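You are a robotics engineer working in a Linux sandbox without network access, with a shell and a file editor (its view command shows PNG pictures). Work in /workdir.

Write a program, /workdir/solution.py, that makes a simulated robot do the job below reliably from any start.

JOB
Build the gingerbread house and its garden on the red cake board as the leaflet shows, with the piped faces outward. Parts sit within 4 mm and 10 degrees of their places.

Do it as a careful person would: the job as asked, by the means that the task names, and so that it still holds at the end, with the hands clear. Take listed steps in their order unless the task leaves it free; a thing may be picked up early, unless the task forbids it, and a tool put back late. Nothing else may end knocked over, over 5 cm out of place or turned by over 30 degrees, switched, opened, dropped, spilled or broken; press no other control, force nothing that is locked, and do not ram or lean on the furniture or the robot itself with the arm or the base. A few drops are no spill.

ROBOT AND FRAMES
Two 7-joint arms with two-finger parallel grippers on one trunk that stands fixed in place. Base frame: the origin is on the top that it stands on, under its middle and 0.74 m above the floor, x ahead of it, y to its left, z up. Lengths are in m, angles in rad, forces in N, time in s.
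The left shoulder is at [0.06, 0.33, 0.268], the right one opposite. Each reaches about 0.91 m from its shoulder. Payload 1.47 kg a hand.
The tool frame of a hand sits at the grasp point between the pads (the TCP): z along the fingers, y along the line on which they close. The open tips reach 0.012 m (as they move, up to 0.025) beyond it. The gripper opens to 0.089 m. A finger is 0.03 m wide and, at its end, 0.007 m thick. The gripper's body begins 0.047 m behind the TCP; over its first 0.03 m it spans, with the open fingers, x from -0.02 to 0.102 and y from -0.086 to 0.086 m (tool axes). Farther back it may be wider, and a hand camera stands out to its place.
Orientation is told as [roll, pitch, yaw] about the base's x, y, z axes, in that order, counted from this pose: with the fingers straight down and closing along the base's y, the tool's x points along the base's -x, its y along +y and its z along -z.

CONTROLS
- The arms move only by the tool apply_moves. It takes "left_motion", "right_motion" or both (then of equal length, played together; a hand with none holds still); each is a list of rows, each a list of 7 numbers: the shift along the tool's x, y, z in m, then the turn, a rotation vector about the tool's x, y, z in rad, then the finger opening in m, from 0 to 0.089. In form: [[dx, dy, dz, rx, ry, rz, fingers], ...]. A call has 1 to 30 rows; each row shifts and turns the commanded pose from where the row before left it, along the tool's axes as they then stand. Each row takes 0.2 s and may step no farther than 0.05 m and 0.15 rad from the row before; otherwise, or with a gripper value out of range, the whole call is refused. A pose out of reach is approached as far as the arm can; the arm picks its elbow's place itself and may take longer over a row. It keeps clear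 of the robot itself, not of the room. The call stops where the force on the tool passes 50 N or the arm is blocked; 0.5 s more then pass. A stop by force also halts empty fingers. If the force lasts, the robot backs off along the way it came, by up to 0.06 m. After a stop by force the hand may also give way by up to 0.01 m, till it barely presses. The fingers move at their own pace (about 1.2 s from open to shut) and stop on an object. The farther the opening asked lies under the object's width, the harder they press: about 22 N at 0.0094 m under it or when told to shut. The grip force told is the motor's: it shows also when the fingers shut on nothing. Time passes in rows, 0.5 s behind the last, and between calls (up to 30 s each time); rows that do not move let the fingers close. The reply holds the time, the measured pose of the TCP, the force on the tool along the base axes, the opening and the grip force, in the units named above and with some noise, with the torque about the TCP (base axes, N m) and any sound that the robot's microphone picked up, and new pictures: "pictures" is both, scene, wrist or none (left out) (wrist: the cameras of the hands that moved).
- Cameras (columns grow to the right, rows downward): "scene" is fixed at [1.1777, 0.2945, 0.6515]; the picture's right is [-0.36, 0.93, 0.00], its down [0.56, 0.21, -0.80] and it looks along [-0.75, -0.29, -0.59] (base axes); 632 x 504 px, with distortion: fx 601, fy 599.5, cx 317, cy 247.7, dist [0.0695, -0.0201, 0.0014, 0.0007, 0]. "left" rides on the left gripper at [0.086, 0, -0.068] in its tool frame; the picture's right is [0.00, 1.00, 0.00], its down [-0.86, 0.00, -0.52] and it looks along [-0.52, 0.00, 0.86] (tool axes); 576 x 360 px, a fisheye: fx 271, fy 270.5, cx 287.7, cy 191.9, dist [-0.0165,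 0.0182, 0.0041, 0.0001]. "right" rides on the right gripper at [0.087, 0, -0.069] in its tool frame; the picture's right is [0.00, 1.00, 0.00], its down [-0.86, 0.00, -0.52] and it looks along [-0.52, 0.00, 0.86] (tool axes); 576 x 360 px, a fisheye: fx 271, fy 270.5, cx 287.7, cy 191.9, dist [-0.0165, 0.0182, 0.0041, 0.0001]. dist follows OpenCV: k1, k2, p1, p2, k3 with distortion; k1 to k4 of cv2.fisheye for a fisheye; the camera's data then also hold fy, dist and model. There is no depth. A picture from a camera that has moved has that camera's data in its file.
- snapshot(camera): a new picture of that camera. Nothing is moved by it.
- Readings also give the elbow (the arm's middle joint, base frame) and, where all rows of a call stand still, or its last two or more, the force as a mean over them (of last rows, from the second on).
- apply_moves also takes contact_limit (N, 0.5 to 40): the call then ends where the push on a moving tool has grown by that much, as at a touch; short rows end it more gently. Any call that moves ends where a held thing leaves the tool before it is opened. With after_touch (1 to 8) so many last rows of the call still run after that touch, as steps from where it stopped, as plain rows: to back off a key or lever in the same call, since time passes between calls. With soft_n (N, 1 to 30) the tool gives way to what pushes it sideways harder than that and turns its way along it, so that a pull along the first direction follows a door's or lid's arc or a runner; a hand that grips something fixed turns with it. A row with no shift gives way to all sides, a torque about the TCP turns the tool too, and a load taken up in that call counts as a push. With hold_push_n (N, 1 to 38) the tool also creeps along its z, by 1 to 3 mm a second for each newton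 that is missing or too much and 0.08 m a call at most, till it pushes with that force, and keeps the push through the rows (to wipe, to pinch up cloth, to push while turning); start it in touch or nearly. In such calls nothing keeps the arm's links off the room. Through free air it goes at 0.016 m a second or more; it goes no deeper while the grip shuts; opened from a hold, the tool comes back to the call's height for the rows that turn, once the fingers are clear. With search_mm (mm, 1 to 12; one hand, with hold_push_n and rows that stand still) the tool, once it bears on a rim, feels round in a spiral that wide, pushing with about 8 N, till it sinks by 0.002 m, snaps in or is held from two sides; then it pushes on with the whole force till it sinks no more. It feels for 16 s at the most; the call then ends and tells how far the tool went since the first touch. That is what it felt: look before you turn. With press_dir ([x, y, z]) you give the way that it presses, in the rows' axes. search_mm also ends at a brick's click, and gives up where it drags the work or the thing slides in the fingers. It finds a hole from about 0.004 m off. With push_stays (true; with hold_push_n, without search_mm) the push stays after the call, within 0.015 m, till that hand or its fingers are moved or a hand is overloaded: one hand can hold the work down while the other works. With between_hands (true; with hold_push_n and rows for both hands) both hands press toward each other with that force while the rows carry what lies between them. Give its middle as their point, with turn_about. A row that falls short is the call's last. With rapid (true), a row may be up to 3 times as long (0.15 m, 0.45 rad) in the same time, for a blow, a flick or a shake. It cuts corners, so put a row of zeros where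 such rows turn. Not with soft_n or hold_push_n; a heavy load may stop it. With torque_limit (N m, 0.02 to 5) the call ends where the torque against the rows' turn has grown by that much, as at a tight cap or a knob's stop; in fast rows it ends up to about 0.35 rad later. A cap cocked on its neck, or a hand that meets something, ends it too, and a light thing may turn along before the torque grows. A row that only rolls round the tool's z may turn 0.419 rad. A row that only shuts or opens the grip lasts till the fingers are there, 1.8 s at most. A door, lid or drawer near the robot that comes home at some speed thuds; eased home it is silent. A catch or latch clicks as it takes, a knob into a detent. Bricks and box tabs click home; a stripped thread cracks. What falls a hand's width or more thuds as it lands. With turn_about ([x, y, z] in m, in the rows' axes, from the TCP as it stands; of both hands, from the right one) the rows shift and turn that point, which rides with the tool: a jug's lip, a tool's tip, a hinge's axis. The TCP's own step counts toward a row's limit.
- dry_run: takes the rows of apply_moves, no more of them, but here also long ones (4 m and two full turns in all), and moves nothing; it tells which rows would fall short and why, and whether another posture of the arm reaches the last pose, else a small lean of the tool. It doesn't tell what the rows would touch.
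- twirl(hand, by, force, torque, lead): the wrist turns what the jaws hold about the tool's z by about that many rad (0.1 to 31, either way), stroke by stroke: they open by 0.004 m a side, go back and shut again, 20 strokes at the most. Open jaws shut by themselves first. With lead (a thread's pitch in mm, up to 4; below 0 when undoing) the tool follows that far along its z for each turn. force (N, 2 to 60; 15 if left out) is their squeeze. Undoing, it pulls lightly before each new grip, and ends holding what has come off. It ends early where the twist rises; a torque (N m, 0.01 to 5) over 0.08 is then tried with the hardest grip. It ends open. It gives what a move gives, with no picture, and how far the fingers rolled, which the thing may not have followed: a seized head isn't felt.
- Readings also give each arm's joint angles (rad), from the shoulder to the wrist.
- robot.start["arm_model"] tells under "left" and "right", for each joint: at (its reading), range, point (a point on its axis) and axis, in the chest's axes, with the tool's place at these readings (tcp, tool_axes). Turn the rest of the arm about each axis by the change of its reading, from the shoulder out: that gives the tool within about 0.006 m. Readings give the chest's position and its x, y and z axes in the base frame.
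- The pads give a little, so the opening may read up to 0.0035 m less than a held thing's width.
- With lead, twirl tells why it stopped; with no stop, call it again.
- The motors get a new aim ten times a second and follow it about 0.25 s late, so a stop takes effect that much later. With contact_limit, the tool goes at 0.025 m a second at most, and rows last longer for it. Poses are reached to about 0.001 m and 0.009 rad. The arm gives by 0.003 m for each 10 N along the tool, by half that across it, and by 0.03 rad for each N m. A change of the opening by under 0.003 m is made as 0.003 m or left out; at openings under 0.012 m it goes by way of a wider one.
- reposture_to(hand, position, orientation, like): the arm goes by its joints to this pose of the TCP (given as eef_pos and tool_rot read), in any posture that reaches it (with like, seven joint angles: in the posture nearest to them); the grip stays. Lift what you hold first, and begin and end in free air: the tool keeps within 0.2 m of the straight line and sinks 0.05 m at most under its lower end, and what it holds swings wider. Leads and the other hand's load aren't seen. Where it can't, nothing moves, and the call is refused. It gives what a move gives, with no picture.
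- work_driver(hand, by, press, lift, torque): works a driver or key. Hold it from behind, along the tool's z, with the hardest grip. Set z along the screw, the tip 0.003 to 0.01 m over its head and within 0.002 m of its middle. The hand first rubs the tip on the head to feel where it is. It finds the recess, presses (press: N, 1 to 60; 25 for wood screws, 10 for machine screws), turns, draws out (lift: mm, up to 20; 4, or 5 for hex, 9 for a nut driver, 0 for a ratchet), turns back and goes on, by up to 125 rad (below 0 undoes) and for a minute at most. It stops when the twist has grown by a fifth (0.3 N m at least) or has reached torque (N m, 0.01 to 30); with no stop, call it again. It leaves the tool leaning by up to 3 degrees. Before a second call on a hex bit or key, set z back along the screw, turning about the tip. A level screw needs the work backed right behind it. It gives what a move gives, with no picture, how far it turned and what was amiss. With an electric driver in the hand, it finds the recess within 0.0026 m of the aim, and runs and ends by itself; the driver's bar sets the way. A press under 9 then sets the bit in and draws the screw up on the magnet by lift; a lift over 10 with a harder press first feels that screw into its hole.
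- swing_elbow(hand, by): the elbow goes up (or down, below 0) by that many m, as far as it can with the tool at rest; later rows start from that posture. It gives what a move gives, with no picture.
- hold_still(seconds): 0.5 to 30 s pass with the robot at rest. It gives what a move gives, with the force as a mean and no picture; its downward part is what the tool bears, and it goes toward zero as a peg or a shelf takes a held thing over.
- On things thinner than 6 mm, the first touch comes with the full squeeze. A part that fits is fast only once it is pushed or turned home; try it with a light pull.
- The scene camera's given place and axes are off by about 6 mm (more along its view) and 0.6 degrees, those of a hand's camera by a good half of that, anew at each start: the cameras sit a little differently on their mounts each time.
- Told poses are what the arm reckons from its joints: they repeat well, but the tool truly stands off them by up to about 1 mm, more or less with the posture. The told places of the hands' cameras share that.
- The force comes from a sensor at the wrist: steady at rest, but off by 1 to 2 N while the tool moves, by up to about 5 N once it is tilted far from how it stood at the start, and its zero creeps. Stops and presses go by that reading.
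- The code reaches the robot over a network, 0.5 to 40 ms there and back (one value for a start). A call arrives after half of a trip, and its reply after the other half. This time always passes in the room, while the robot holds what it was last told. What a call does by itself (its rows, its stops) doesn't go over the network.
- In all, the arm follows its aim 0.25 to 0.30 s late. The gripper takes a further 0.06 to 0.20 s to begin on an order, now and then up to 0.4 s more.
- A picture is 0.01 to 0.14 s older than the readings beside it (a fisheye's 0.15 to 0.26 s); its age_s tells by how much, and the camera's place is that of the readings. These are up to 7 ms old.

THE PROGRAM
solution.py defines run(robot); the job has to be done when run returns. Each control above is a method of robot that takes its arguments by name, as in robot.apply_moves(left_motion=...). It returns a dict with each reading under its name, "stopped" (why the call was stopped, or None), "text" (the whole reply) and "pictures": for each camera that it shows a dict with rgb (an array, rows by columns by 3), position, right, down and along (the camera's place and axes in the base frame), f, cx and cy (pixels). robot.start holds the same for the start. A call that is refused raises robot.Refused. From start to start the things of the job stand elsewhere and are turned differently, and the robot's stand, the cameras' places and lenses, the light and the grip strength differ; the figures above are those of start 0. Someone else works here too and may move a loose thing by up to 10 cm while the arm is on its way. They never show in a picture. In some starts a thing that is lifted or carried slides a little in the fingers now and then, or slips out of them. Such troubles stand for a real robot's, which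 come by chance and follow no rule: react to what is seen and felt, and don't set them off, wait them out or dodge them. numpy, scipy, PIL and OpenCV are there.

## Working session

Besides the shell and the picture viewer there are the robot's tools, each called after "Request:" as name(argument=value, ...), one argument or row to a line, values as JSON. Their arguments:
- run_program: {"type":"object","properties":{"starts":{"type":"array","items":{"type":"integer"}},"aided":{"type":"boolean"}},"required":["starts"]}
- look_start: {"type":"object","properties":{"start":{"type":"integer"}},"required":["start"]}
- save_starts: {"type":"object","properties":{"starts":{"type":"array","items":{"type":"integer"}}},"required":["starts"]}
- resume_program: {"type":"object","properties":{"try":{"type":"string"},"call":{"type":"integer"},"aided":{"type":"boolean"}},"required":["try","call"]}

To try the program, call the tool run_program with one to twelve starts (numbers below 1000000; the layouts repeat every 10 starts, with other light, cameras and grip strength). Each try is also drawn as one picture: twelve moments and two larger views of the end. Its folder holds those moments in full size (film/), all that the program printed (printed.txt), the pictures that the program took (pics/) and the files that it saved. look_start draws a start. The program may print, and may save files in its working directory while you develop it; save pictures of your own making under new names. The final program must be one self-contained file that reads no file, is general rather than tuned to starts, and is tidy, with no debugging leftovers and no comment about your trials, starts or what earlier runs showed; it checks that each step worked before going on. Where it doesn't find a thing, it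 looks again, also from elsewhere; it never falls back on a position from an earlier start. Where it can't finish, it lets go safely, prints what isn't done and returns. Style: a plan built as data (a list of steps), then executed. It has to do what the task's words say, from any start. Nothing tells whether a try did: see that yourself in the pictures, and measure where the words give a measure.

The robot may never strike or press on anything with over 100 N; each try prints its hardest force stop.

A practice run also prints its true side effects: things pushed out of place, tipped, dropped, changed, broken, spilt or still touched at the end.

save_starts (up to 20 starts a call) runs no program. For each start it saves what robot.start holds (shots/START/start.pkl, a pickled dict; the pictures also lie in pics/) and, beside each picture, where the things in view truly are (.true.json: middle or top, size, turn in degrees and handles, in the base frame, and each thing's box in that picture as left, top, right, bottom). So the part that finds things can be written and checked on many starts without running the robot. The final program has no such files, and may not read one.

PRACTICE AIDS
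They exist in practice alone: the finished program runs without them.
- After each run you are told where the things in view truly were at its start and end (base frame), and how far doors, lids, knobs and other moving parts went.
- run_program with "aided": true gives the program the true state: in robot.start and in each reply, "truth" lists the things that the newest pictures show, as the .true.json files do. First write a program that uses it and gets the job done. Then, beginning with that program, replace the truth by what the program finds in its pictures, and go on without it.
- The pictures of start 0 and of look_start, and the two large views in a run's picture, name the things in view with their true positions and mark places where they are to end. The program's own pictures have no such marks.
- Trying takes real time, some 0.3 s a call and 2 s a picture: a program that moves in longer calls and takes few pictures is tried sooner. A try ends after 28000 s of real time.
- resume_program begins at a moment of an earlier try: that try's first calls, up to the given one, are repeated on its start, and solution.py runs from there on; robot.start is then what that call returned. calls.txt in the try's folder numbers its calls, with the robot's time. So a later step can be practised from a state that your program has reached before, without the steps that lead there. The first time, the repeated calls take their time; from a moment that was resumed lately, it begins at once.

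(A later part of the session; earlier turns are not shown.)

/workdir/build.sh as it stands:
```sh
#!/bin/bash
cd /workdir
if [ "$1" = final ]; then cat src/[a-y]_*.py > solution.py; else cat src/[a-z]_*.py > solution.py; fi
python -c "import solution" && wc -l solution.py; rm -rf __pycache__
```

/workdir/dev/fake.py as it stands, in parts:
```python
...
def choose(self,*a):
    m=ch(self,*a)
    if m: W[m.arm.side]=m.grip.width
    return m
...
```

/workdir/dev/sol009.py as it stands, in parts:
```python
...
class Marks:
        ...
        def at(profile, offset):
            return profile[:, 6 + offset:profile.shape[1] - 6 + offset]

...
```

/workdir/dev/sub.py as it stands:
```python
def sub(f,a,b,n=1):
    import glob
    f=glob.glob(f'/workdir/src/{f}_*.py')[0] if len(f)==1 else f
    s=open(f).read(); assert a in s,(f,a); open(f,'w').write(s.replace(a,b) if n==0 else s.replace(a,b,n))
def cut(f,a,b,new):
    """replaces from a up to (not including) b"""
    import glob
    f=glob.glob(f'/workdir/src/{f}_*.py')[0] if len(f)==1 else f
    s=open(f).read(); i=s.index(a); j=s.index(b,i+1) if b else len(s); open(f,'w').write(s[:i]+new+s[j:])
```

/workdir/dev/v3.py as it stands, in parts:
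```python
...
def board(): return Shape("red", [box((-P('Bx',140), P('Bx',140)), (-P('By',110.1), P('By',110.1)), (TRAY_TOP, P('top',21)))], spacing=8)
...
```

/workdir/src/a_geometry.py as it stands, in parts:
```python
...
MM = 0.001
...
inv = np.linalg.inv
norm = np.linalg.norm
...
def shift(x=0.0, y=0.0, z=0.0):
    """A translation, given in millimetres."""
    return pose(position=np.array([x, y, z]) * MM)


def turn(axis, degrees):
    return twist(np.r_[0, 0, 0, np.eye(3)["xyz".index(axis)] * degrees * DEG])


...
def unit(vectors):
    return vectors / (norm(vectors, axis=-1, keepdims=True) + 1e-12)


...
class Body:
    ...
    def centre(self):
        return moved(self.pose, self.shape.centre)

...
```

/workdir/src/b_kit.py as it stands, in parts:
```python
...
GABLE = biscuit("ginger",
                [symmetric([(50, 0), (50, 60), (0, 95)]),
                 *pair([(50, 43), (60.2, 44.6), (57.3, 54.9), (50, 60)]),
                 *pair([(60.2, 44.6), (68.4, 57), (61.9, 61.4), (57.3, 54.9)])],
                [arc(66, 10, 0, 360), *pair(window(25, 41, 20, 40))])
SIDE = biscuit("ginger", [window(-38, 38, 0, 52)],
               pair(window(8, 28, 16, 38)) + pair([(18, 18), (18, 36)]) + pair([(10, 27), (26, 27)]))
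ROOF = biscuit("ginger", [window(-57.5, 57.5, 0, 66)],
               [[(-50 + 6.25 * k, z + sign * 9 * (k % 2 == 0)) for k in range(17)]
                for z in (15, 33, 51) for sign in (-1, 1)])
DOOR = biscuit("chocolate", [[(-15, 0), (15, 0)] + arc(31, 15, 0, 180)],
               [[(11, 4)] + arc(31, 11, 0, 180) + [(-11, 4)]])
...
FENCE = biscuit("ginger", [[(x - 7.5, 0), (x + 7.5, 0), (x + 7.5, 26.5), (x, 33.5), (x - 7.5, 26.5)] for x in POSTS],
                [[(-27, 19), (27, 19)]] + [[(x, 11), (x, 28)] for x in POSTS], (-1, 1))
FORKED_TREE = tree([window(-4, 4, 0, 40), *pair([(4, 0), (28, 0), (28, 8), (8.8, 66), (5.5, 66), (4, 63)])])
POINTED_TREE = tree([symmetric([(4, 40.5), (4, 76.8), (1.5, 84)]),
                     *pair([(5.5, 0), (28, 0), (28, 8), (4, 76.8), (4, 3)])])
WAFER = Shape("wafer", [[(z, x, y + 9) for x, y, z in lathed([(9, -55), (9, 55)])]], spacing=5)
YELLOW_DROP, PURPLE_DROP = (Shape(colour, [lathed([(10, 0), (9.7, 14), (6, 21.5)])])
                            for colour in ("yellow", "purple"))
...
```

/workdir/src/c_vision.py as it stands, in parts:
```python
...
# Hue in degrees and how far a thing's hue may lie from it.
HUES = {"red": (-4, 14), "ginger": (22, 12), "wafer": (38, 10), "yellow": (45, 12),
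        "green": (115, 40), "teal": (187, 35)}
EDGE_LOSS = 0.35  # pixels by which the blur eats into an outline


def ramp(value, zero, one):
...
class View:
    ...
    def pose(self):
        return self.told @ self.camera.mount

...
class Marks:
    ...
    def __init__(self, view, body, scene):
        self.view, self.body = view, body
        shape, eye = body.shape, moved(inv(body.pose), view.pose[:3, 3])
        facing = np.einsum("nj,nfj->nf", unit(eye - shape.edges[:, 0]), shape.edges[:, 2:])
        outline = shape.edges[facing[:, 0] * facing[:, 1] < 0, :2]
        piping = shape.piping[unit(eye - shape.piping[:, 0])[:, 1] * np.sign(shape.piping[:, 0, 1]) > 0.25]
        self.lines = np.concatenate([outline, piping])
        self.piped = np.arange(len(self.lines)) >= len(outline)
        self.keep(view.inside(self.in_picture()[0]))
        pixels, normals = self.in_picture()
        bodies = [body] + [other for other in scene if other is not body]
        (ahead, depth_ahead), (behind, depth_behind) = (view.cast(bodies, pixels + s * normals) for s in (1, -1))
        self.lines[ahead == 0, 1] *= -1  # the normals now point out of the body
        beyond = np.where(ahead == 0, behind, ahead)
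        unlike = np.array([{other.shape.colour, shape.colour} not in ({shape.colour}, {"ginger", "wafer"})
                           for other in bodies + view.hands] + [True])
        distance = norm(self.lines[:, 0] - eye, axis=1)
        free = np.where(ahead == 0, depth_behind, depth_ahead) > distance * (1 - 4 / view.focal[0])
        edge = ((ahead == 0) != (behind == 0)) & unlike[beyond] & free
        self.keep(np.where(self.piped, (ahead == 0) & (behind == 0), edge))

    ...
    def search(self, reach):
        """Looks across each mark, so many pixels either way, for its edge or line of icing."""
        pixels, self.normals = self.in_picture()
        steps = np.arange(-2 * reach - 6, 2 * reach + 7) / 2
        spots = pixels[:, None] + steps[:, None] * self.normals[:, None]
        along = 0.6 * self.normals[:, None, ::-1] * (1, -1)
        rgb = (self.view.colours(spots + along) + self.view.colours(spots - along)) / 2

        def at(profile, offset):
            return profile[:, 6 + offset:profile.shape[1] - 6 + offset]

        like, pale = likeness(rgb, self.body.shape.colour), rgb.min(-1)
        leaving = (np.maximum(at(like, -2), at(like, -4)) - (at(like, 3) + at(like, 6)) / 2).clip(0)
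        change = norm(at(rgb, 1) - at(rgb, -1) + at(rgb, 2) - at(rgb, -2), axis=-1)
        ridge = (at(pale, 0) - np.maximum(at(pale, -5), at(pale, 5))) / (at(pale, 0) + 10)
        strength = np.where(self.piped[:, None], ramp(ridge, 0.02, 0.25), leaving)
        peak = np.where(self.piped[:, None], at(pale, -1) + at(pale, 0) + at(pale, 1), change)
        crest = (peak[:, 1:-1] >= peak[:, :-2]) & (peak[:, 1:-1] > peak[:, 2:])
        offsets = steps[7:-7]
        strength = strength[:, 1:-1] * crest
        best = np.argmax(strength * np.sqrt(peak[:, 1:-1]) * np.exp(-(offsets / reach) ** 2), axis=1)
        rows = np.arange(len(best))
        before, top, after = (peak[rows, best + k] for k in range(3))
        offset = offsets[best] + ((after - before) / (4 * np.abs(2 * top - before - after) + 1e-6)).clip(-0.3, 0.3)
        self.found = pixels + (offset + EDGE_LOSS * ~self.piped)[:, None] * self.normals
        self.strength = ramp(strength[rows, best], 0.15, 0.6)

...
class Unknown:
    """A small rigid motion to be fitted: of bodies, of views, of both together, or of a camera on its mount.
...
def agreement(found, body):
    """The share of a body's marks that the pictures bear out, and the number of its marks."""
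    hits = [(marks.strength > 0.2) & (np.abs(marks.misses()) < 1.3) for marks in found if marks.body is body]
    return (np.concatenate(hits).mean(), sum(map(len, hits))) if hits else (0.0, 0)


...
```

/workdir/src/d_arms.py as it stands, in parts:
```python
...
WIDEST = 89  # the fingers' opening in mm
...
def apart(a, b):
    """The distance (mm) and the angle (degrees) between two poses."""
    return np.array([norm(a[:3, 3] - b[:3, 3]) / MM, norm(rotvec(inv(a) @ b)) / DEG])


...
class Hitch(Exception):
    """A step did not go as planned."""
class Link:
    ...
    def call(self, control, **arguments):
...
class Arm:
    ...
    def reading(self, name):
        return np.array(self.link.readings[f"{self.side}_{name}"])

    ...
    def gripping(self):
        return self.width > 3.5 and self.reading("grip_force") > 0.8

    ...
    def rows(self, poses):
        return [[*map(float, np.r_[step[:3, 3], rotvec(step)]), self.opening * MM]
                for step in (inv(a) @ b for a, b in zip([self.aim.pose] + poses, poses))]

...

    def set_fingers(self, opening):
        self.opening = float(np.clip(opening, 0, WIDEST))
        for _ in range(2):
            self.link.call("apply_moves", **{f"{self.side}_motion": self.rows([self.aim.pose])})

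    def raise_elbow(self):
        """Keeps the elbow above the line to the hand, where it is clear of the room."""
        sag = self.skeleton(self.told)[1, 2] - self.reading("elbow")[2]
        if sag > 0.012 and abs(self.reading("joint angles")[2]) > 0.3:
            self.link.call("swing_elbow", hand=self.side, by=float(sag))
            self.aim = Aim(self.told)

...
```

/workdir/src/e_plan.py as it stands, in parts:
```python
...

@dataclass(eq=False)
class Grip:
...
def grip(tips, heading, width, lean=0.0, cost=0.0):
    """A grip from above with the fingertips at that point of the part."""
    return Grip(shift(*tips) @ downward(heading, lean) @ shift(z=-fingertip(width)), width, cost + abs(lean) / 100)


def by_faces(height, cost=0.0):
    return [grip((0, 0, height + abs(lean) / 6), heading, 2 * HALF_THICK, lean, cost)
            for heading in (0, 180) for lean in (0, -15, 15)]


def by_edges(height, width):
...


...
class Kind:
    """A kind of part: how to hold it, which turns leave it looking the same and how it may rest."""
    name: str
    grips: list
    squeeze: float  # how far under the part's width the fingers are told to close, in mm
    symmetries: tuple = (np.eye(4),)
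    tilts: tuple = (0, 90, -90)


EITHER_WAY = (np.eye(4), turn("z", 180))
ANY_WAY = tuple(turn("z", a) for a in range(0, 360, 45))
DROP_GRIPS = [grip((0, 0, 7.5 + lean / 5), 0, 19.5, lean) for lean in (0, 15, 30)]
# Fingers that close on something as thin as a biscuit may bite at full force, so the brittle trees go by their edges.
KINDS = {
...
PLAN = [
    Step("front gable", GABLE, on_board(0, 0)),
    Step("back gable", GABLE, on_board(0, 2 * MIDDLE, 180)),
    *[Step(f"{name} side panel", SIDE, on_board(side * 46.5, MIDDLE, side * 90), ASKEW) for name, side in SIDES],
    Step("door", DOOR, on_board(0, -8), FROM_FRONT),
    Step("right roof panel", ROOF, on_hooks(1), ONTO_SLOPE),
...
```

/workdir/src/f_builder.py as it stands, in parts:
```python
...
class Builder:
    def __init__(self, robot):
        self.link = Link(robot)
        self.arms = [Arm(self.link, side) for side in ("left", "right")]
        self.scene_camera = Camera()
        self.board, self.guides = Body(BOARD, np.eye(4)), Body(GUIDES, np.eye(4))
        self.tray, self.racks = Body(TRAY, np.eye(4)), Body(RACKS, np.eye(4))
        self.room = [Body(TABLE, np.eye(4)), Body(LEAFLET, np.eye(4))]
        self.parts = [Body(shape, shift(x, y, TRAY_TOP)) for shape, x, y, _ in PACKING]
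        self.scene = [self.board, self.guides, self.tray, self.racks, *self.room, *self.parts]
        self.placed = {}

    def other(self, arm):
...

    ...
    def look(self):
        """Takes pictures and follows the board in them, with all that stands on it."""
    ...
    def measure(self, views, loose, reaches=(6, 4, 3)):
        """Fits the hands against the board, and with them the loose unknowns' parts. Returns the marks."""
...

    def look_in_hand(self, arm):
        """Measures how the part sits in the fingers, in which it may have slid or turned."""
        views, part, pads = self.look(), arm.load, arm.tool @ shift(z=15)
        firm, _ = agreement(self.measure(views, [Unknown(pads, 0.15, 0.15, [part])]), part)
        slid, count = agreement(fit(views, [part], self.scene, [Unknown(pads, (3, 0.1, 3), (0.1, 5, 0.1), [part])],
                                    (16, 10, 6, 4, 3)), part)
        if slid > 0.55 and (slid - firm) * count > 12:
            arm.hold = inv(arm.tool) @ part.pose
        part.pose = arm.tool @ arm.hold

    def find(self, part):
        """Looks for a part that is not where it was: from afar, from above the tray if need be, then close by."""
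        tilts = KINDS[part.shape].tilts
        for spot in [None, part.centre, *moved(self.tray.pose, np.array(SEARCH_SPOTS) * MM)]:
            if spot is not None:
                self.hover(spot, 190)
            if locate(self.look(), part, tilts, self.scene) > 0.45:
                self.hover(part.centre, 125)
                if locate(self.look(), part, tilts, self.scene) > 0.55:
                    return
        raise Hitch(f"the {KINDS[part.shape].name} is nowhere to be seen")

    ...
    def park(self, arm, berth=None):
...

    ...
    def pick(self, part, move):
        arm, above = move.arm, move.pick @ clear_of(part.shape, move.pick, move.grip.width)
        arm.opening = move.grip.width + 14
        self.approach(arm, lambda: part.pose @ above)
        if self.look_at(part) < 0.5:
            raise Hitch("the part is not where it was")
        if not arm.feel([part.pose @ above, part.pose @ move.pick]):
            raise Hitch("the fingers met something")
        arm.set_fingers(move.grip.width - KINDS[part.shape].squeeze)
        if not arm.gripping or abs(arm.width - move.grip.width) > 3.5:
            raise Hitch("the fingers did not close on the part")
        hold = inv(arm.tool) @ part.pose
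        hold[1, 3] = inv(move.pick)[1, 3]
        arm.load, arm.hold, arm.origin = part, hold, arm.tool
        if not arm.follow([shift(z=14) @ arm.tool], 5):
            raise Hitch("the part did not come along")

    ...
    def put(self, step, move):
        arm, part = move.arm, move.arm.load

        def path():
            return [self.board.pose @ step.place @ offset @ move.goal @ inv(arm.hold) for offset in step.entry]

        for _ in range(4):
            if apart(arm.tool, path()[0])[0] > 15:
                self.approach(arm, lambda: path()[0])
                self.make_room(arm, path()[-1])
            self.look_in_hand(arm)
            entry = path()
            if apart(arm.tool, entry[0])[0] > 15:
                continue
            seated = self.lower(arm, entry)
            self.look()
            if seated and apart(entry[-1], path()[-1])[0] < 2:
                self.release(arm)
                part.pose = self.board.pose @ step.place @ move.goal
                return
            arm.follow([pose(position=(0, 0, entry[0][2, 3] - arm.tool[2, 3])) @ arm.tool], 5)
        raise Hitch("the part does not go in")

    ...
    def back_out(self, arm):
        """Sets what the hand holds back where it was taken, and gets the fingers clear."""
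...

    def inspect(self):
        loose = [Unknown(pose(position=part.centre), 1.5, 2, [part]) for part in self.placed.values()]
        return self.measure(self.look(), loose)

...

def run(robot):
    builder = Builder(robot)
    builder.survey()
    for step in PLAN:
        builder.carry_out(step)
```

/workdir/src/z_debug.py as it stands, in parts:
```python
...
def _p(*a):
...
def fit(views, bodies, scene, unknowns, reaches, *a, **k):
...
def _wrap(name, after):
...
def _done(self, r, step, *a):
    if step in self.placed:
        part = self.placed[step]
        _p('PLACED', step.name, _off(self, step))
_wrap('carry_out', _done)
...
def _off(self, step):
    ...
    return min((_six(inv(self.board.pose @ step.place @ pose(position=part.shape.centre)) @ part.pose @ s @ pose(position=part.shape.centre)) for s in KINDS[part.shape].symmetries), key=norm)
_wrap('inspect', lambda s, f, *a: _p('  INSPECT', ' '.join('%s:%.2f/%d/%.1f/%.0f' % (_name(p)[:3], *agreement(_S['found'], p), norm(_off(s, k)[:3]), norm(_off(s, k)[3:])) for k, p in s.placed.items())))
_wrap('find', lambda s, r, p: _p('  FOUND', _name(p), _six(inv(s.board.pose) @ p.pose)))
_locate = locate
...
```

View /workdir/v/a.png

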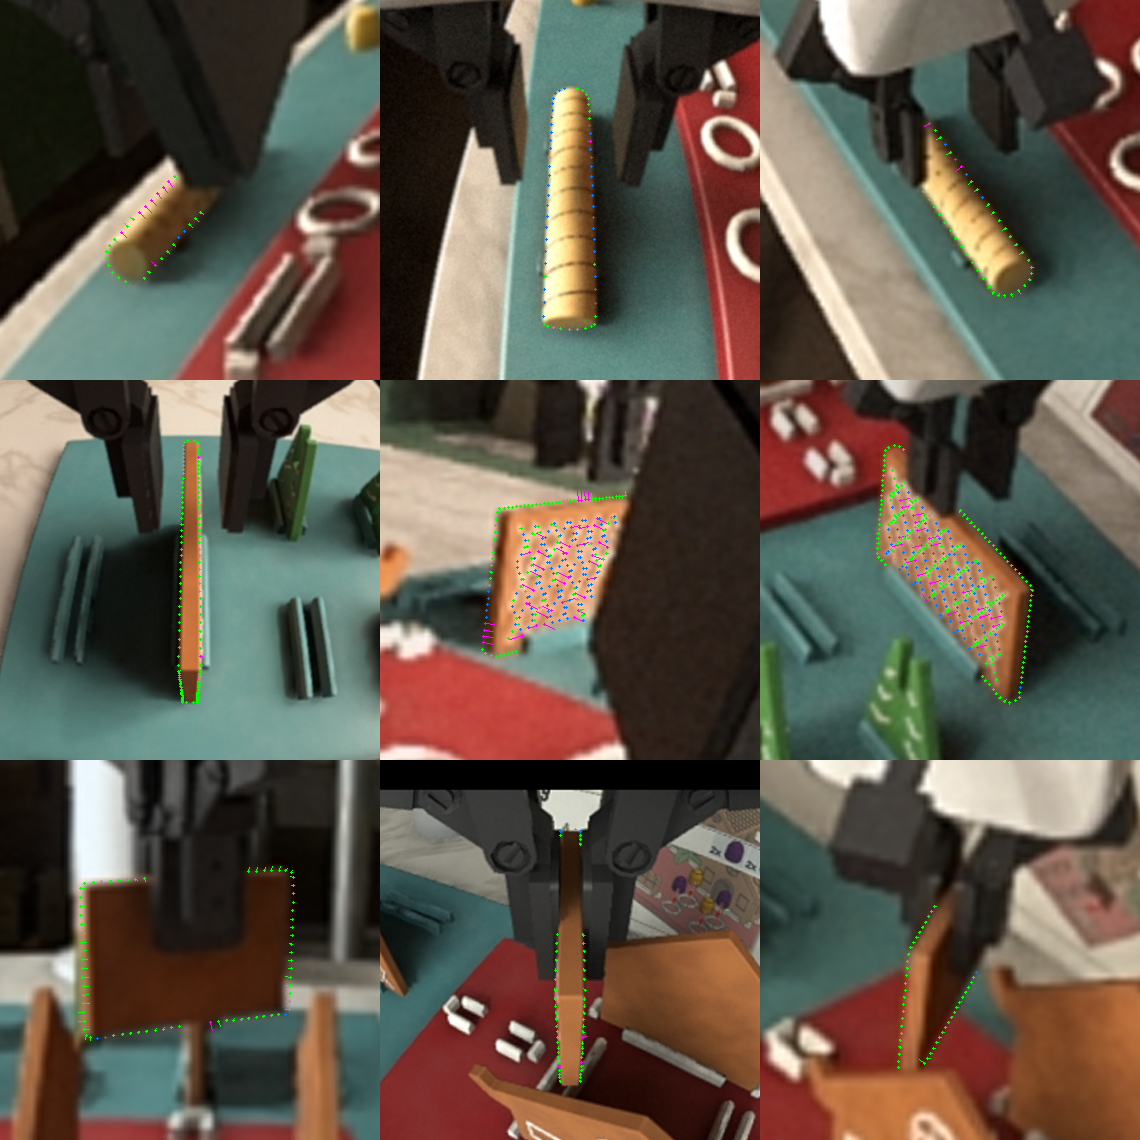

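```bash
cd /workdir/dev && cat > e7.py <<'E'
from sub import *
sub('c','"wafer": (38, 10)','"wafer": (42, 14)')
sub('c','''np.maximum(at(like, -2), at(like, -4)) - ''','''np.max([at(like, k) for k in (-2, -4, -6)], axis=0) - ''')
sub('c','''        piping = shape.piping[unit(eye - shape.piping[:, 0])[:, 1] * np.sign(shape.piping[:, 0, 1]) > 0.25]
''','''        sight = eye - shape.piping[:, 0]
        squareness = unit(sight)[:, 1] * np.sign(shape.piping[:, 0, 1])
        piping = shape.piping[squareness > np.maximum(0.25, norm(sight, axis=1) / view.focal[0] / COARSEST)]
''')
sub('c','''eats into an outline
''','''eats into an outline
COARSEST = 2.2 * MM  # piping is lost where a pixel covers more of a face than this
''')
sub('e','''    squeeze: float  # how far under the part's width the fingers are told to close, in mm
''','''    closing: tuple  # the openings by which the fingers close, in mm over the part's width
''')
cut('e','# Fingers that close on','@dataclass','''# Fingers told to go under 6 mm squeeze with full force, which the brittle trees would not bear.
LIGHTLY = (5.5, 2.3, -0.9)
KINDS = {
    GABLE: Kind("gable", by_faces(66), (-4.5,)),
    SIDE: Kind("side panel", by_faces(28), (-4.5,)),
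    DOOR: Kind("door", [grip((0, -12.5, 13), -90, 30, -8), grip((0, -12.5, 13), 90, 30, 8)], (-5,)),
    ROOF: Kind("roof panel", by_faces(52), (-4.5,), (np.eye(4), shift(z=66) @ turn("y", 180))),
    WAFER: Kind("wafer roll", [grip((0, 0, 5.5), 0, 18)], (-3,), EITHER_WAY, (0,)),
    FORKED_TREE: Kind("forked tree", by_faces(30), LIGHTLY, EITHER_WAY),
    POINTED_TREE: Kind("pointed tree", by_faces(67.5), LIGHTLY, EITHER_WAY),
    FENCE: Kind("fence", by_edges(11, 60) + by_faces(12, 0.5), (-4,), EITHER_WAY),
    YELLOW_DROP: Kind("yellow drop", DROP_GRIPS, (-3,), ANY_WAY, (0, 90)),
    PURPLE_DROP: Kind("purple drop", DROP_GRIPS, (-3,), ANY_WAY, (0, 90)),
}


''')
sub('d','self.reading("grip_force") > 0.8','self.reading("grip_force") > 0.45')
cut('d','    def set_fingers','    def raise_elbow','''    def set_fingers(self, *openings):
        for opening in (*openings, openings[-1]):
            self.opening = float(np.clip(opening, 0, WIDEST))
            self.link.call("apply_moves", **{f"{self.side}_motion": self.rows([self.aim.pose])})

    def grasp(self, width, closing):
        """Closes on something that wide; anew if the grip is slack, for the fingers never stop quite alike."""
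        for _ in range(12):
            self.set_fingers(*np.add(width, closing))
            if self.reading("grip_force") > 1.5:
                break
            self.set_fingers(width + 12)
        return self.gripping and abs(self.width - width) < 4

''')
cut('f','        arm.set_fingers(move.grip.width - KINDS','            raise Hitch("the fingers did','''        if not arm.grasp(move.grip.width, KINDS[part.shape].closing):
''')
cut('f','    def look_in_hand','    def find(','''    def look_in_hand(self, arm, in_doubt=False):
        """Measures how the part sits in the fingers, in which it may have slid down and turned."""
        views, part, pads = self.look(), arm.load, arm.tool @ shift(z=15)
        firm, _ = agreement(self.measure(views, [Unknown(pads, 0.15, 0.15, [part])]), part)
        height = part.centre[2]
        slid, count = agreement(fit(views, [part], self.scene, [Unknown(pads, (3, 0.1, 3), (0.1, 5, 0.1), [part])],
                                    (16, 10, 6, 4, 3)), part)
        if slid > 0.55 and (slid - firm) * count > 5 and (in_doubt or height - part.centre[2] > 1.5 * MM or firm < 0.6):
            arm.hold = inv(arm.tool) @ part.pose
        part.pose = arm.tool @ arm.hold

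''')
sub('f','''        for _ in range(4):
            if apart(arm.tool, path()''','''        for attempt in range(4):
            if apart(arm.tool, path()''')
sub('f','self.look_in_hand(arm)','self.look_in_hand(arm, in_doubt=attempt > 0)')
cut('f','    def inspect(','def run(','''    def in_place(self, part, step):
        middle = pose(position=part.shape.centre)
        home = self.board.pose @ step.place @ middle
        return any((apart(part.pose @ symmetry @ middle, home) < (3.5, 7)).all()
                   for symmetry in KINDS[part.shape].symmetries)

    def inspect(self):
        """Measures all that is built. A part that is not at its place no longer counts as placed."""
        views = self.look()
        homes = {part: part.pose for part in self.placed.values()}
        found = self.measure(views, [Unknown(pose(position=part.centre), 1.5, 3, [part]) for part in homes], (4, 3, 3))
        for step, part in list(self.placed.items()):
            share, count = agreement(found, part)
            _V.append((step, share, count, _off(self, step)))
            if count < 25 or share > 0.3 and self.in_place(part, step):
                part.pose = homes[part]
            else:
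                del self.placed[step]
                self.astray.add(part)

    def carry_out(self, step):
        while self.astray:
            self.find(self.astray.pop())
        free = [part for part in self.parts if part.shape is step.shape and part not in self.placed.values()]
        part = min(free, key=lambda body: round(norm(body.centre - (self.board.pose @ step.place)[:3, 3]), 2))
        if self.in_place(part, step):
            self.placed[step] = part
            return
        move = self.choose(part, step)
        try:
            self.pick(part, move)
            self.put(step, move)
            self.placed[step] = part
        except Hitch:
            self.astray.add(part)
            self.back_out(move.arm)
        self.park(move.arm)
        self.park(self.other(move.arm))
        self.inspect()


''')
sub('f','''        self.placed = {}
''','''        self.placed = {}  # step: part
        self.astray = set()  # parts that have to be looked for
''')
cut('f','    for step in PLAN:\n        builder','','''    for _ in range(len(PLAN) + 6):
        todo = [step for step in PLAN if step not in builder.placed]
        if todo:
            builder.carry_out(todo[0])


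''')
cut('z',"_wrap('inspect'","_wrap('find'",'''_V = []
def _ins(s, f):
    _p('  INSPECT', ' '.join('%s:%.2f/%d/%.1f/%.0f' % (KINDS[k.shape].name[:3], a, n, norm(o[:3]), norm(o[3:])) for k, a, n, o in _V))
    for k, a, n, o in _V:
        if k not in s.placed: _p('AMISS', k.name, a, n, o); print('AMISS', _S['n'], k.name)
    _V.clear()
_wrap('inspect', _ins)
''')
sub('z',"_p('PLACED', step.name, _off(self, step))","_p('PLACED', step.name)")
E
python e7.py; for w in pick hand slid; do echo == $w; python bench.py $w 015 ; done; cd ..; ./build.sh; cd dev; for k in 0 7; do python fake.py $k; grep -c PLACED /tmp/log.txt; grep -A1 "STEP.*tree" /tmp/log.txt | grep move;  grep HITCH /tmp/log.txt; done
```

```text
== pick
gable              n 16 share 0.93 min 0.90 15/28:34  | 0.7 1.3 max 1.9 15/26:55 | 0.4 0.5 max 0.6 15/24:34
side panel         n 16 share 0.88 min 0.77 15/29:74  | 0.8 1.2 max 1.7 15/22:92 | 0.2 0.4 max 0.5 15/25:93
door               n  8 share 0.92 min 0.85 15/27:123  | 0.6 1.0 max 1.1 15/29:116 | 0.1 0.1 max 0.2 15/25:114
roof panel         n 16 share 0.90 min 0.85 15/21:139  | 0.8 1.3 max 1.7 15/26:135 | 0.3 0.4 max 0.6 15/24:136
wafer roll         n 10 share 0.69 min 0.63 15/22:177  | 0.8 1.1 max 1.3 15/25:176 | 0.3 0.7 max 1.0 15/29:196
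forked tree        n 17 share 0.89 min 0.81 15/22:222  | 0.9 1.4 max 6.9 15/26:225 | 0.4 0.5 max 11.6 15/26:225
pointed tree       n 14 share 0.89 min 0.79 15/22:265  | 0.9 1.0 max 1.8 15/21:248 | 0.1 0.2 max 0.3 15/21:269
fence              n 12 share 0.91 min 0.86 15/21:287  | 0.6 1.0 max 1.0 15/25:290 | 0.1 0.3 max 0.3 15/27:325
yellow drop        n 11 share 0.92 min 0.89 15/22:413  | 0.5 0.7 max 0.9 15/22:319 | 0.0 0.1 max 0.1 15/27:420
purple drop        n 18 share 0.91 min 0.00 15/29:396  | 0.0 0.8 max 1.6 15/25:351 | 0.1 1.6 max 1.9 15/22:392
== hand
gable              n 15   | 0.5 0.8 max 0.9 15/22:40 | 0.2 0.4 max 0.5 15/26:43
side panel         n 15   | 0.3 0.5 max 0.6 15/27:107 | 0.1 0.2 max 0.2 15/26:82
door               n  7   | 0.3 0.4 max 0.5 15/24:125 | 0.1 1.1 max 2.0 15/22:126
roof panel         n 14   | 0.5 0.6 max 0.8 15/22:166 | 0.1 0.2 max 0.3 15/26:143
wafer roll         n  7   | 0.1 0.1 max 0.2 15/22:184 | 0.1 0.2 max 0.2 15/21:187
forked tree        n 14   | 0.3 0.4 max 0.6 15/21:234 | 0.1 0.1 max 0.3 15/29:247
pointed tree       n 13   | 0.4 0.8 max 1.0 15/28:258 | 0.2 0.3 max 0.5 15/22:272
fence              n 12   | 0.2 0.3 max 2.0 15/21:312 | 0.1 0.1 max 1.4 15/21:312
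yellow drop        n 11   | 0.1 0.2 max 0.2 15/28:395 | 0.0 0.1 max 0.1 15/22:421
purple drop        n 11   | 0.1 0.2 max 1.4 15/28:376 | 0.0 0.1 max 1.6 15/28:376
== slid
gable              n 15   | 1.0 1.4 max 2.0 15/25:61 | 1.2 1.9 max 2.2 15/22:40
side panel         n 15   | 0.6 1.0 max 1.8 15/28:102 | 0.5 1.1 max 1.5 15/29:82
door               n  7   | 0.5 0.6 max 0.6 15/26:124 | 1.9 3.8 max 3.9 15/28:123
roof panel         n 14   | 0.9 1.4 max 5.0 15/24:144 | 0.9 2.1 max 4.7 15/22:145
wafer roll         n  7   | 0.4 0.7 max 1.7 15/26:184 | 0.3 0.7 max 1.1 15/25:183
forked tree        n 14   | 0.4 0.5 max 0.5 15/22:210 | 0.3 0.5 max 0.8 15/29:247
pointed tree       n 13   | 0.6 1.1 max 1.5 15/28:258 | 0.5 0.8 max 1.0 15/27:294
fence              n 12   | 0.8 1.5 max 2.0 15/27:332 | 1.1 1.6 max 1.7 15/27:332
yellow drop        n 11   | 0.3 0.5 max 0.9 15/28:395 | 0.9 2.2 max 2.2 15/22:421
purple drop        n 11   | 0.4 1.1 max 1.5 15/21:350 | 0.7 2.9 max 5.3 15/25:378
1377 solution.py
HITCH 77 pick the fingers did not close on the part
            ^^^^^
TypeError: 'float' object is not iterable

real 1 cpu 2
0
[ 77  100.4] HITCH in pick the fingers did not close on the part
HITCH 77 pick the fingers did not close on the part
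            ^^^^^
TypeError: 'float' object is not iterable

real 2 cpu 3
0
[ 77   99.6] HITCH in pick the fingers did not close on the part
```

```bash
cd /workdir && ls . src dev && wc -l src/* && cat src/a_geometry.py src/b_kit.py
```

```text
.:
build.sh
dev
lg
lr
pics
runs
shots
solution.py
src
start0
v

dev:
D0.pkl
base.py
bench.py
c1.py
crop.py
e1.py
e2.py
e3.py
e4.py
e5.py
e6.py
e7.py
exp1.py
exp2.py
exp3.py
fake.py
g1.py
gr.py
k1.py
lib.py
mont.py
mot0.py
rep.py
scan.py
show.py
sol009.py
sub.py
t1.py
t2.py
t3.py
t4.py
t5.py
t6.py
t7.py
t8.py
v1.py
v2.py
v3.py

src:
a_geometry.py
b_kit.py
c_vision.py
d_arms.py
e_plan.py
f_builder.py
z_debug.py
  163 src/a_geometry.py
  113 src/b_kit.py
  318 src/c_vision.py
  240 src/d_arms.py
  103 src/e_plan.py
  353 src/f_builder.py
   87 src/z_debug.py
 1377 total
"""Builds the gingerbread house and its garden on the cake board, in the leaflet's order.

Every thing is modelled as convex pieces. The same models are fitted to the pictures to find
where things are, and checked against the hands to choose grasps and paths.
"""
from dataclasses import dataclass
from functools import lru_cache
from itertools import product

import cv2
import numpy as np
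from scipy.ndimage import map_coordinates
from scipy.spatial import ConvexHull
from scipy.spatial.distance import cdist
from scipy.spatial.transform import Rotation

MM = 0.001
DEG = np.pi / 180
inv = np.linalg.inv
norm = np.linalg.norm


# ---------------------------------------------------------------- poses and solids

def pose(rotation=np.eye(3), position=(0, 0, 0)):
    matrix = np.eye(4)
    matrix[:3, :3] = rotation
    matrix[:3, 3] = position
    return matrix


def shift(x=0.0, y=0.0, z=0.0):
    """A translation, given in millimetres."""
    return pose(position=np.array([x, y, z]) * MM)


def turn(axis, degrees):
    return twist(np.r_[0, 0, 0, np.eye(3)["xyz".index(axis)] * degrees * DEG])


def twist(vector):
    """The pose with this translation and rotation vector."""
    return pose(cv2.Rodrigues(np.array(vector[3:6], float))[0], vector[:3])


def rotvec(matrix):
    return Rotation.from_matrix(matrix[:3, :3]).as_rotvec()


def moved(matrix, points):
    return np.asarray(points) @ matrix[:3, :3].T + matrix[:3, 3]


def unit(vectors):
    return vectors / (norm(vectors, axis=-1, keepdims=True) + 1e-12)


def about(point, matrix):
    """The same motion, carried out about the given point."""
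    return pose(position=point) @ matrix @ pose(position=-np.asarray(point))


def box(xs, ys, zs):
    return np.array(list(product(xs, ys, zs)), float)


def along_segment(a, b, spacing):
    count = max(1, int(round(norm(b - a) / spacing)))
    return a + np.outer((np.arange(count) + 0.5) / count, b - a)


class Shape:
    """A solid of convex pieces (corner lists in mm), with lines of piping on it."""

    def __init__(self, colour, pieces, piping=(), spacing=3.0):
        self.colour = colour
        self.pieces = pieces = [np.array(piece, float) * MM for piece in pieces]
        self.corners = np.vstack(pieces)
        self.low, self.high = self.corners.min(0), self.corners.max(0)
        self.centre = (self.low + self.high) / 2
        self.radius = norm(self.corners - self.centre, axis=1).max()
        self.middles = np.array([(p.min(0) + p.max(0)) / 2 for p in pieces])
        self.radii = np.array([norm(p - m, axis=1).max() for p, m in zip(pieces, self.middles)])
        faces, edges = [], []
        for piece in pieces:
            hull = ConvexHull(piece)
            faces.append(np.unique(hull.equations.round(7), axis=0))
            for face, neighbours in enumerate(hull.neighbors):
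                for corner, other in enumerate(neighbours):
                    normals = hull.equations[[face, other], :3]
                    if other > face and normals[0] @ normals[1] < 0.9999:
                        a, b = piece[np.delete(hull.simplices[face], corner)]
                        edges += [(p, unit(b - a), *normals) for p in along_segment(a, b, spacing * MM)]
        most = max(map(len, faces))
        self.planes = np.array([np.resize(planes, (most, 4)) for planes in faces])
        self.edges = np.array(edges)  # point, tangent and the two faces' normals
        self.points = np.vstack([self.corners, self.edges[:, 0]])
        strokes = [(a, b) for line in piping for a, b in zip(line[:-1] * MM, line[1:] * MM)]
        self.piping = np.array([(p, unit(b - a)) for a, b in strokes
                                for p in along_segment(a, b, 4 * MM)]).reshape(-1, 2, 3)

    def cast(self, origin, rays):
        """How far each unit ray goes until it meets the solid."""
        depth = np.full(len(rays), np.inf)
        offsets = self.middles - origin
        ray, piece = np.nonzero((offsets ** 2).sum(1) - (rays @ offsets.T) ** 2 < self.radii ** 2)
        slope = np.einsum("pkj,pj->pk", self.planes[piece, :, :3], rays[ray]) + 1e-15
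        reach = -(self.planes @ np.r_[origin, 1])[piece] / slope
        enter = np.where(slope < 0, reach, -np.inf).max(1)
        hit = (enter > 0) & (enter < np.where(slope > 0, reach, np.inf).min(1))
        np.minimum.at(depth, ray[hit], enter[hit])
        return depth

    def distance(self, points, limit):
        """Each point's distance from the solid (negative inside), up to the limit."""
        result = np.full(len(points), limit)
        near = np.nonzero(((points > self.low - limit) & (points < self.high + limit)).all(1))[0]
        point, piece = np.nonzero(norm(points[near, None] - self.middles, axis=2) < self.radii + limit)
        planes = self.planes[piece]
        height = np.einsum("pkj,pj->pk", planes[..., :3], points[near[point]]) + planes[..., 3]
        np.minimum.at(result, near[point], height.max(1))
        return result


@dataclass(eq=False)
class Body:
    """A shape at a pose in the base frame."""
    shape: Shape
    pose: np.ndarray

    @property
    def centre(self):
        return moved(self.pose, self.shape.centre)

    @property
    def points(self):
        return moved(self.pose, self.shape.points)


def gap(body, others, limit=0.01):
    """The least distance between a body and the others, up to the limit."""
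    least = limit
    for other in others:
        if norm(body.centre - other.centre) < body.shape.radius + other.shape.radius + limit:
            relative = inv(other.pose) @ body.pose
            least = min(least, other.shape.distance(moved(relative, body.shape.points), limit).min(),
                        body.shape.distance(moved(inv(relative), other.shape.points), limit).min())
    return least


def cast(bodies, origin, rays):
    """The index of the body that each ray meets first (-1 for none), and how far off."""
    depth, index = np.full(len(rays), np.inf), np.full(len(rays), -1)
    for number, body in enumerate(bodies):
        offset = body.centre - origin
        near = np.nonzero(offset @ offset - (rays @ offset) ** 2 < body.shape.radius ** 2)[0]
        if len(near):
            reach = body.shape.cast(moved(inv(body.pose), origin), rays[near] @ body.pose[:3, :3])
            closer = reach < depth[near]
            depth[near[closer]], index[near[closer]] = reach[closer], number
    return index, depth


# ---------------------------------------------------------------- the kit (millimetres)
# Board frame: origin on the table under the board's middle, x along it, y toward its back.
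# Part frame: origin in the middle of the foot, x along a biscuit, its piped face toward -y.

TRAY_TOP, BOARD_TOP, HALF_THICK, ROOF_PITCH = 10, 22, 3.5, 35
MIDDLE = 42.4  # y of the house's middle; its front gable stands at y = 0


def mirrored(points):
    return [(-x, z) for x, z in points]


def pair(points):
    return [points, mirrored(points)]


def symmetric(half):
    return half + mirrored(half)[::-1]


def arc(z, radius, start, stop):
    return [(radius * np.cos(a), z + radius * np.sin(a)) for a in np.arange(start, stop + 1, 30) * DEG]


def window(left, right, low, high):
    return [(left, low), (right, low), (right, high), (left, high), (left, low)]


def biscuit(colour, outlines, lines, piped_faces=(-1,)):
    pieces = [[(x, y, z) for x, z in outline for y in (-HALF_THICK, HALF_THICK)] for outline in outlines]
    piping = [np.array([(x, face * (HALF_THICK + 0.4), z) for x, z in line])
              for line in lines for face in piped_faces]
    return Shape(colour, pieces, piping)


def lathed(profile):
    return [(r * np.cos(a), r * np.sin(a), z) for r, z in profile for a in np.arange(0, 360, 20) * DEG]


def bead(x, y, length, heading=0, floor=BOARD_TOP):
    section = symmetric([(3, 0), (3, 5.5), (1.2, 8)])
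    corners = [(end, across, z) for across, z in section for end in (-length / 2, length / 2)]
    return moved(turn("z", heading), corners) + (x, y, floor)


def slot(x, y, length, heading=0, floor=BOARD_TOP):
    dx, dy, _ = moved(turn("z", heading), (0, 6.9, 0))
    return [bead(x + side * dx, y + side * dy, length, heading, floor) for side in (-1, 1)]


def ring(x, y):
    section = [(13.7 + 3 * np.cos(a), 0, 2.4 + 3 * np.sin(a)) for a in np.arange(-45, 226, 45) * DEG]
    return [np.vstack([moved(turn("z", a + step), section) for step in (0, 22.5)]) + (x, y, BOARD_TOP)
            for a in np.arange(0, 360, 22.5)]


def icing_guides():
    pieces = [bead(0, 6.9, 80), bead(0, -15, 24), *slot(0, 2 * MIDDLE, 64)]
    for side in (-1, 1):
        pieces += [bead(side * 31.2, -6.9, 17.6), *slot(side * 46.5, MIDDLE, 48, 90), *slot(side * 90, -85, 48),
                   *slot(side * 82, MIDDLE, 16), *slot(side * 118, MIDDLE, 16),
                   *ring(side * 27, -48.2), *ring(side * 27, -88.2)]
        stops = [(53.4, 0), (53.4, 2 * MIDDLE), (18.4, -10), (68.6, MIDDLE), (131.4, MIDDLE),
                 (56.6, -85), (123.4, -85)]
        pieces += [bead(side * x, y, 10, 90) for x, y in stops]
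    return Shape("white", pieces, spacing=5)


def tree(outlines):
    chevrons = [[(7, 20), (14.5, 15), (22, 17)], [(7, 34), (12, 29), (17, 31)], [(7, 48.5), (9.7, 44), (12, 46)]]
    return biscuit("green", outlines, [line for chevron in chevrons for line in pair(chevron)], (-1, 1))


GABLE = biscuit("ginger",
                [symmetric([(50, 0), (50, 60), (0, 95)]),
                 *pair([(50, 43), (60.2, 44.6), (57.3, 54.9), (50, 60)]),
                 *pair([(60.2, 44.6), (68.4, 57), (61.9, 61.4), (57.3, 54.9)])],
                [arc(66, 10, 0, 360), *pair(window(25, 41, 20, 40))])
SIDE = biscuit("ginger", [window(-38, 38, 0, 52)],
               pair(window(8, 28, 16, 38)) + pair([(18, 18), (18, 36)]) + pair([(10, 27), (26, 27)]))
ROOF = biscuit("ginger", [window(-57.5, 57.5, 0, 66)],
               [[(-50 + 6.25 * k, z + sign * 9 * (k % 2 == 0)) for k in range(17)]
                for z in (15, 33, 51) for sign in (-1, 1)])
DOOR = biscuit("chocolate", [[(-15, 0), (15, 0)] + arc(31, 15, 0, 180)],
               [[(11, 4)] + arc(31, 11, 0, 180) + [(-11, 4)]])
POSTS = (-22.5, -7.5, 7.5, 22.5)
FENCE = biscuit("ginger", [[(x - 7.5, 0), (x + 7.5, 0), (x + 7.5, 26.5), (x, 33.5), (x - 7.5, 26.5)] for x in POSTS],
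                [[(-27, 19), (27, 19)]] + [[(x, 11), (x, 28)] for x in POSTS], (-1, 1))
FORKED_TREE = tree([window(-4, 4, 0, 40), *pair([(4, 0), (28, 0), (28, 8), (8.8, 66), (5.5, 66), (4, 63)])])
POINTED_TREE = tree([symmetric([(4, 40.5), (4, 76.8), (1.5, 84)]),
                     *pair([(5.5, 0), (28, 0), (28, 8), (4, 76.8), (4, 3)])])
WAFER = Shape("wafer", [[(z, x, y + 9) for x, y, z in lathed([(9, -55), (9, 55)])]], spacing=5)
YELLOW_DROP, PURPLE_DROP = (Shape(colour, [lathed([(10, 0), (9.7, 14), (6, 21.5)])])
                            for colour in ("yellow", "purple"))
BOARD = Shape("red", [box((-140, 140), (-110, 110), (TRAY_TOP, BOARD_TOP))], spacing=8)
GUIDES = icing_guides()
TRAY = Shape("teal", [box((-386, 386), (-186, 149), (0, TRAY_TOP))], spacing=25)
TABLE = Shape("grey", [box((-480, 520), (-290, 300), (-30, 0))], spacing=100)
LEAFLET = Shape("grey", [[(x, y, z) for x in (-280, 300) for y, z in ((165, 0), (400, 0), (400, 290), (300, 290))]],
                spacing=30)

# How the kit is packed on its tray: shape, x, y and the length of its rack.
PACKING = [(DOOR, -340, 40, 22), (WAFER, 0, -165, 0),
           (PURPLE_DROP, -250, -155, 0), (YELLOW_DROP, -190, -155, 0),
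           (PURPLE_DROP, 190, -155, 0), (YELLOW_DROP, 250, -155, 0)]
PACKING += [(shape, side * x, y, rack) for side in (-1, 1) for shape, x, y, rack in (
    (GABLE, 235, 105, 80), (ROOF, 235, 40, 80), (SIDE, 205, -25, 54),
    (FORKED_TREE, 305, -25, 42), (POINTED_TREE, 295, -90, 42), (FENCE, 200, -90, 42))]
RACKS = Shape("teal", [piece for _, x, y, rack in PACKING if rack for piece in slot(x, y, rack, floor=TRAY_TOP)],
              spacing=10)
GROUND = (TABLE, TRAY, RACKS, BOARD, GUIDES)
```

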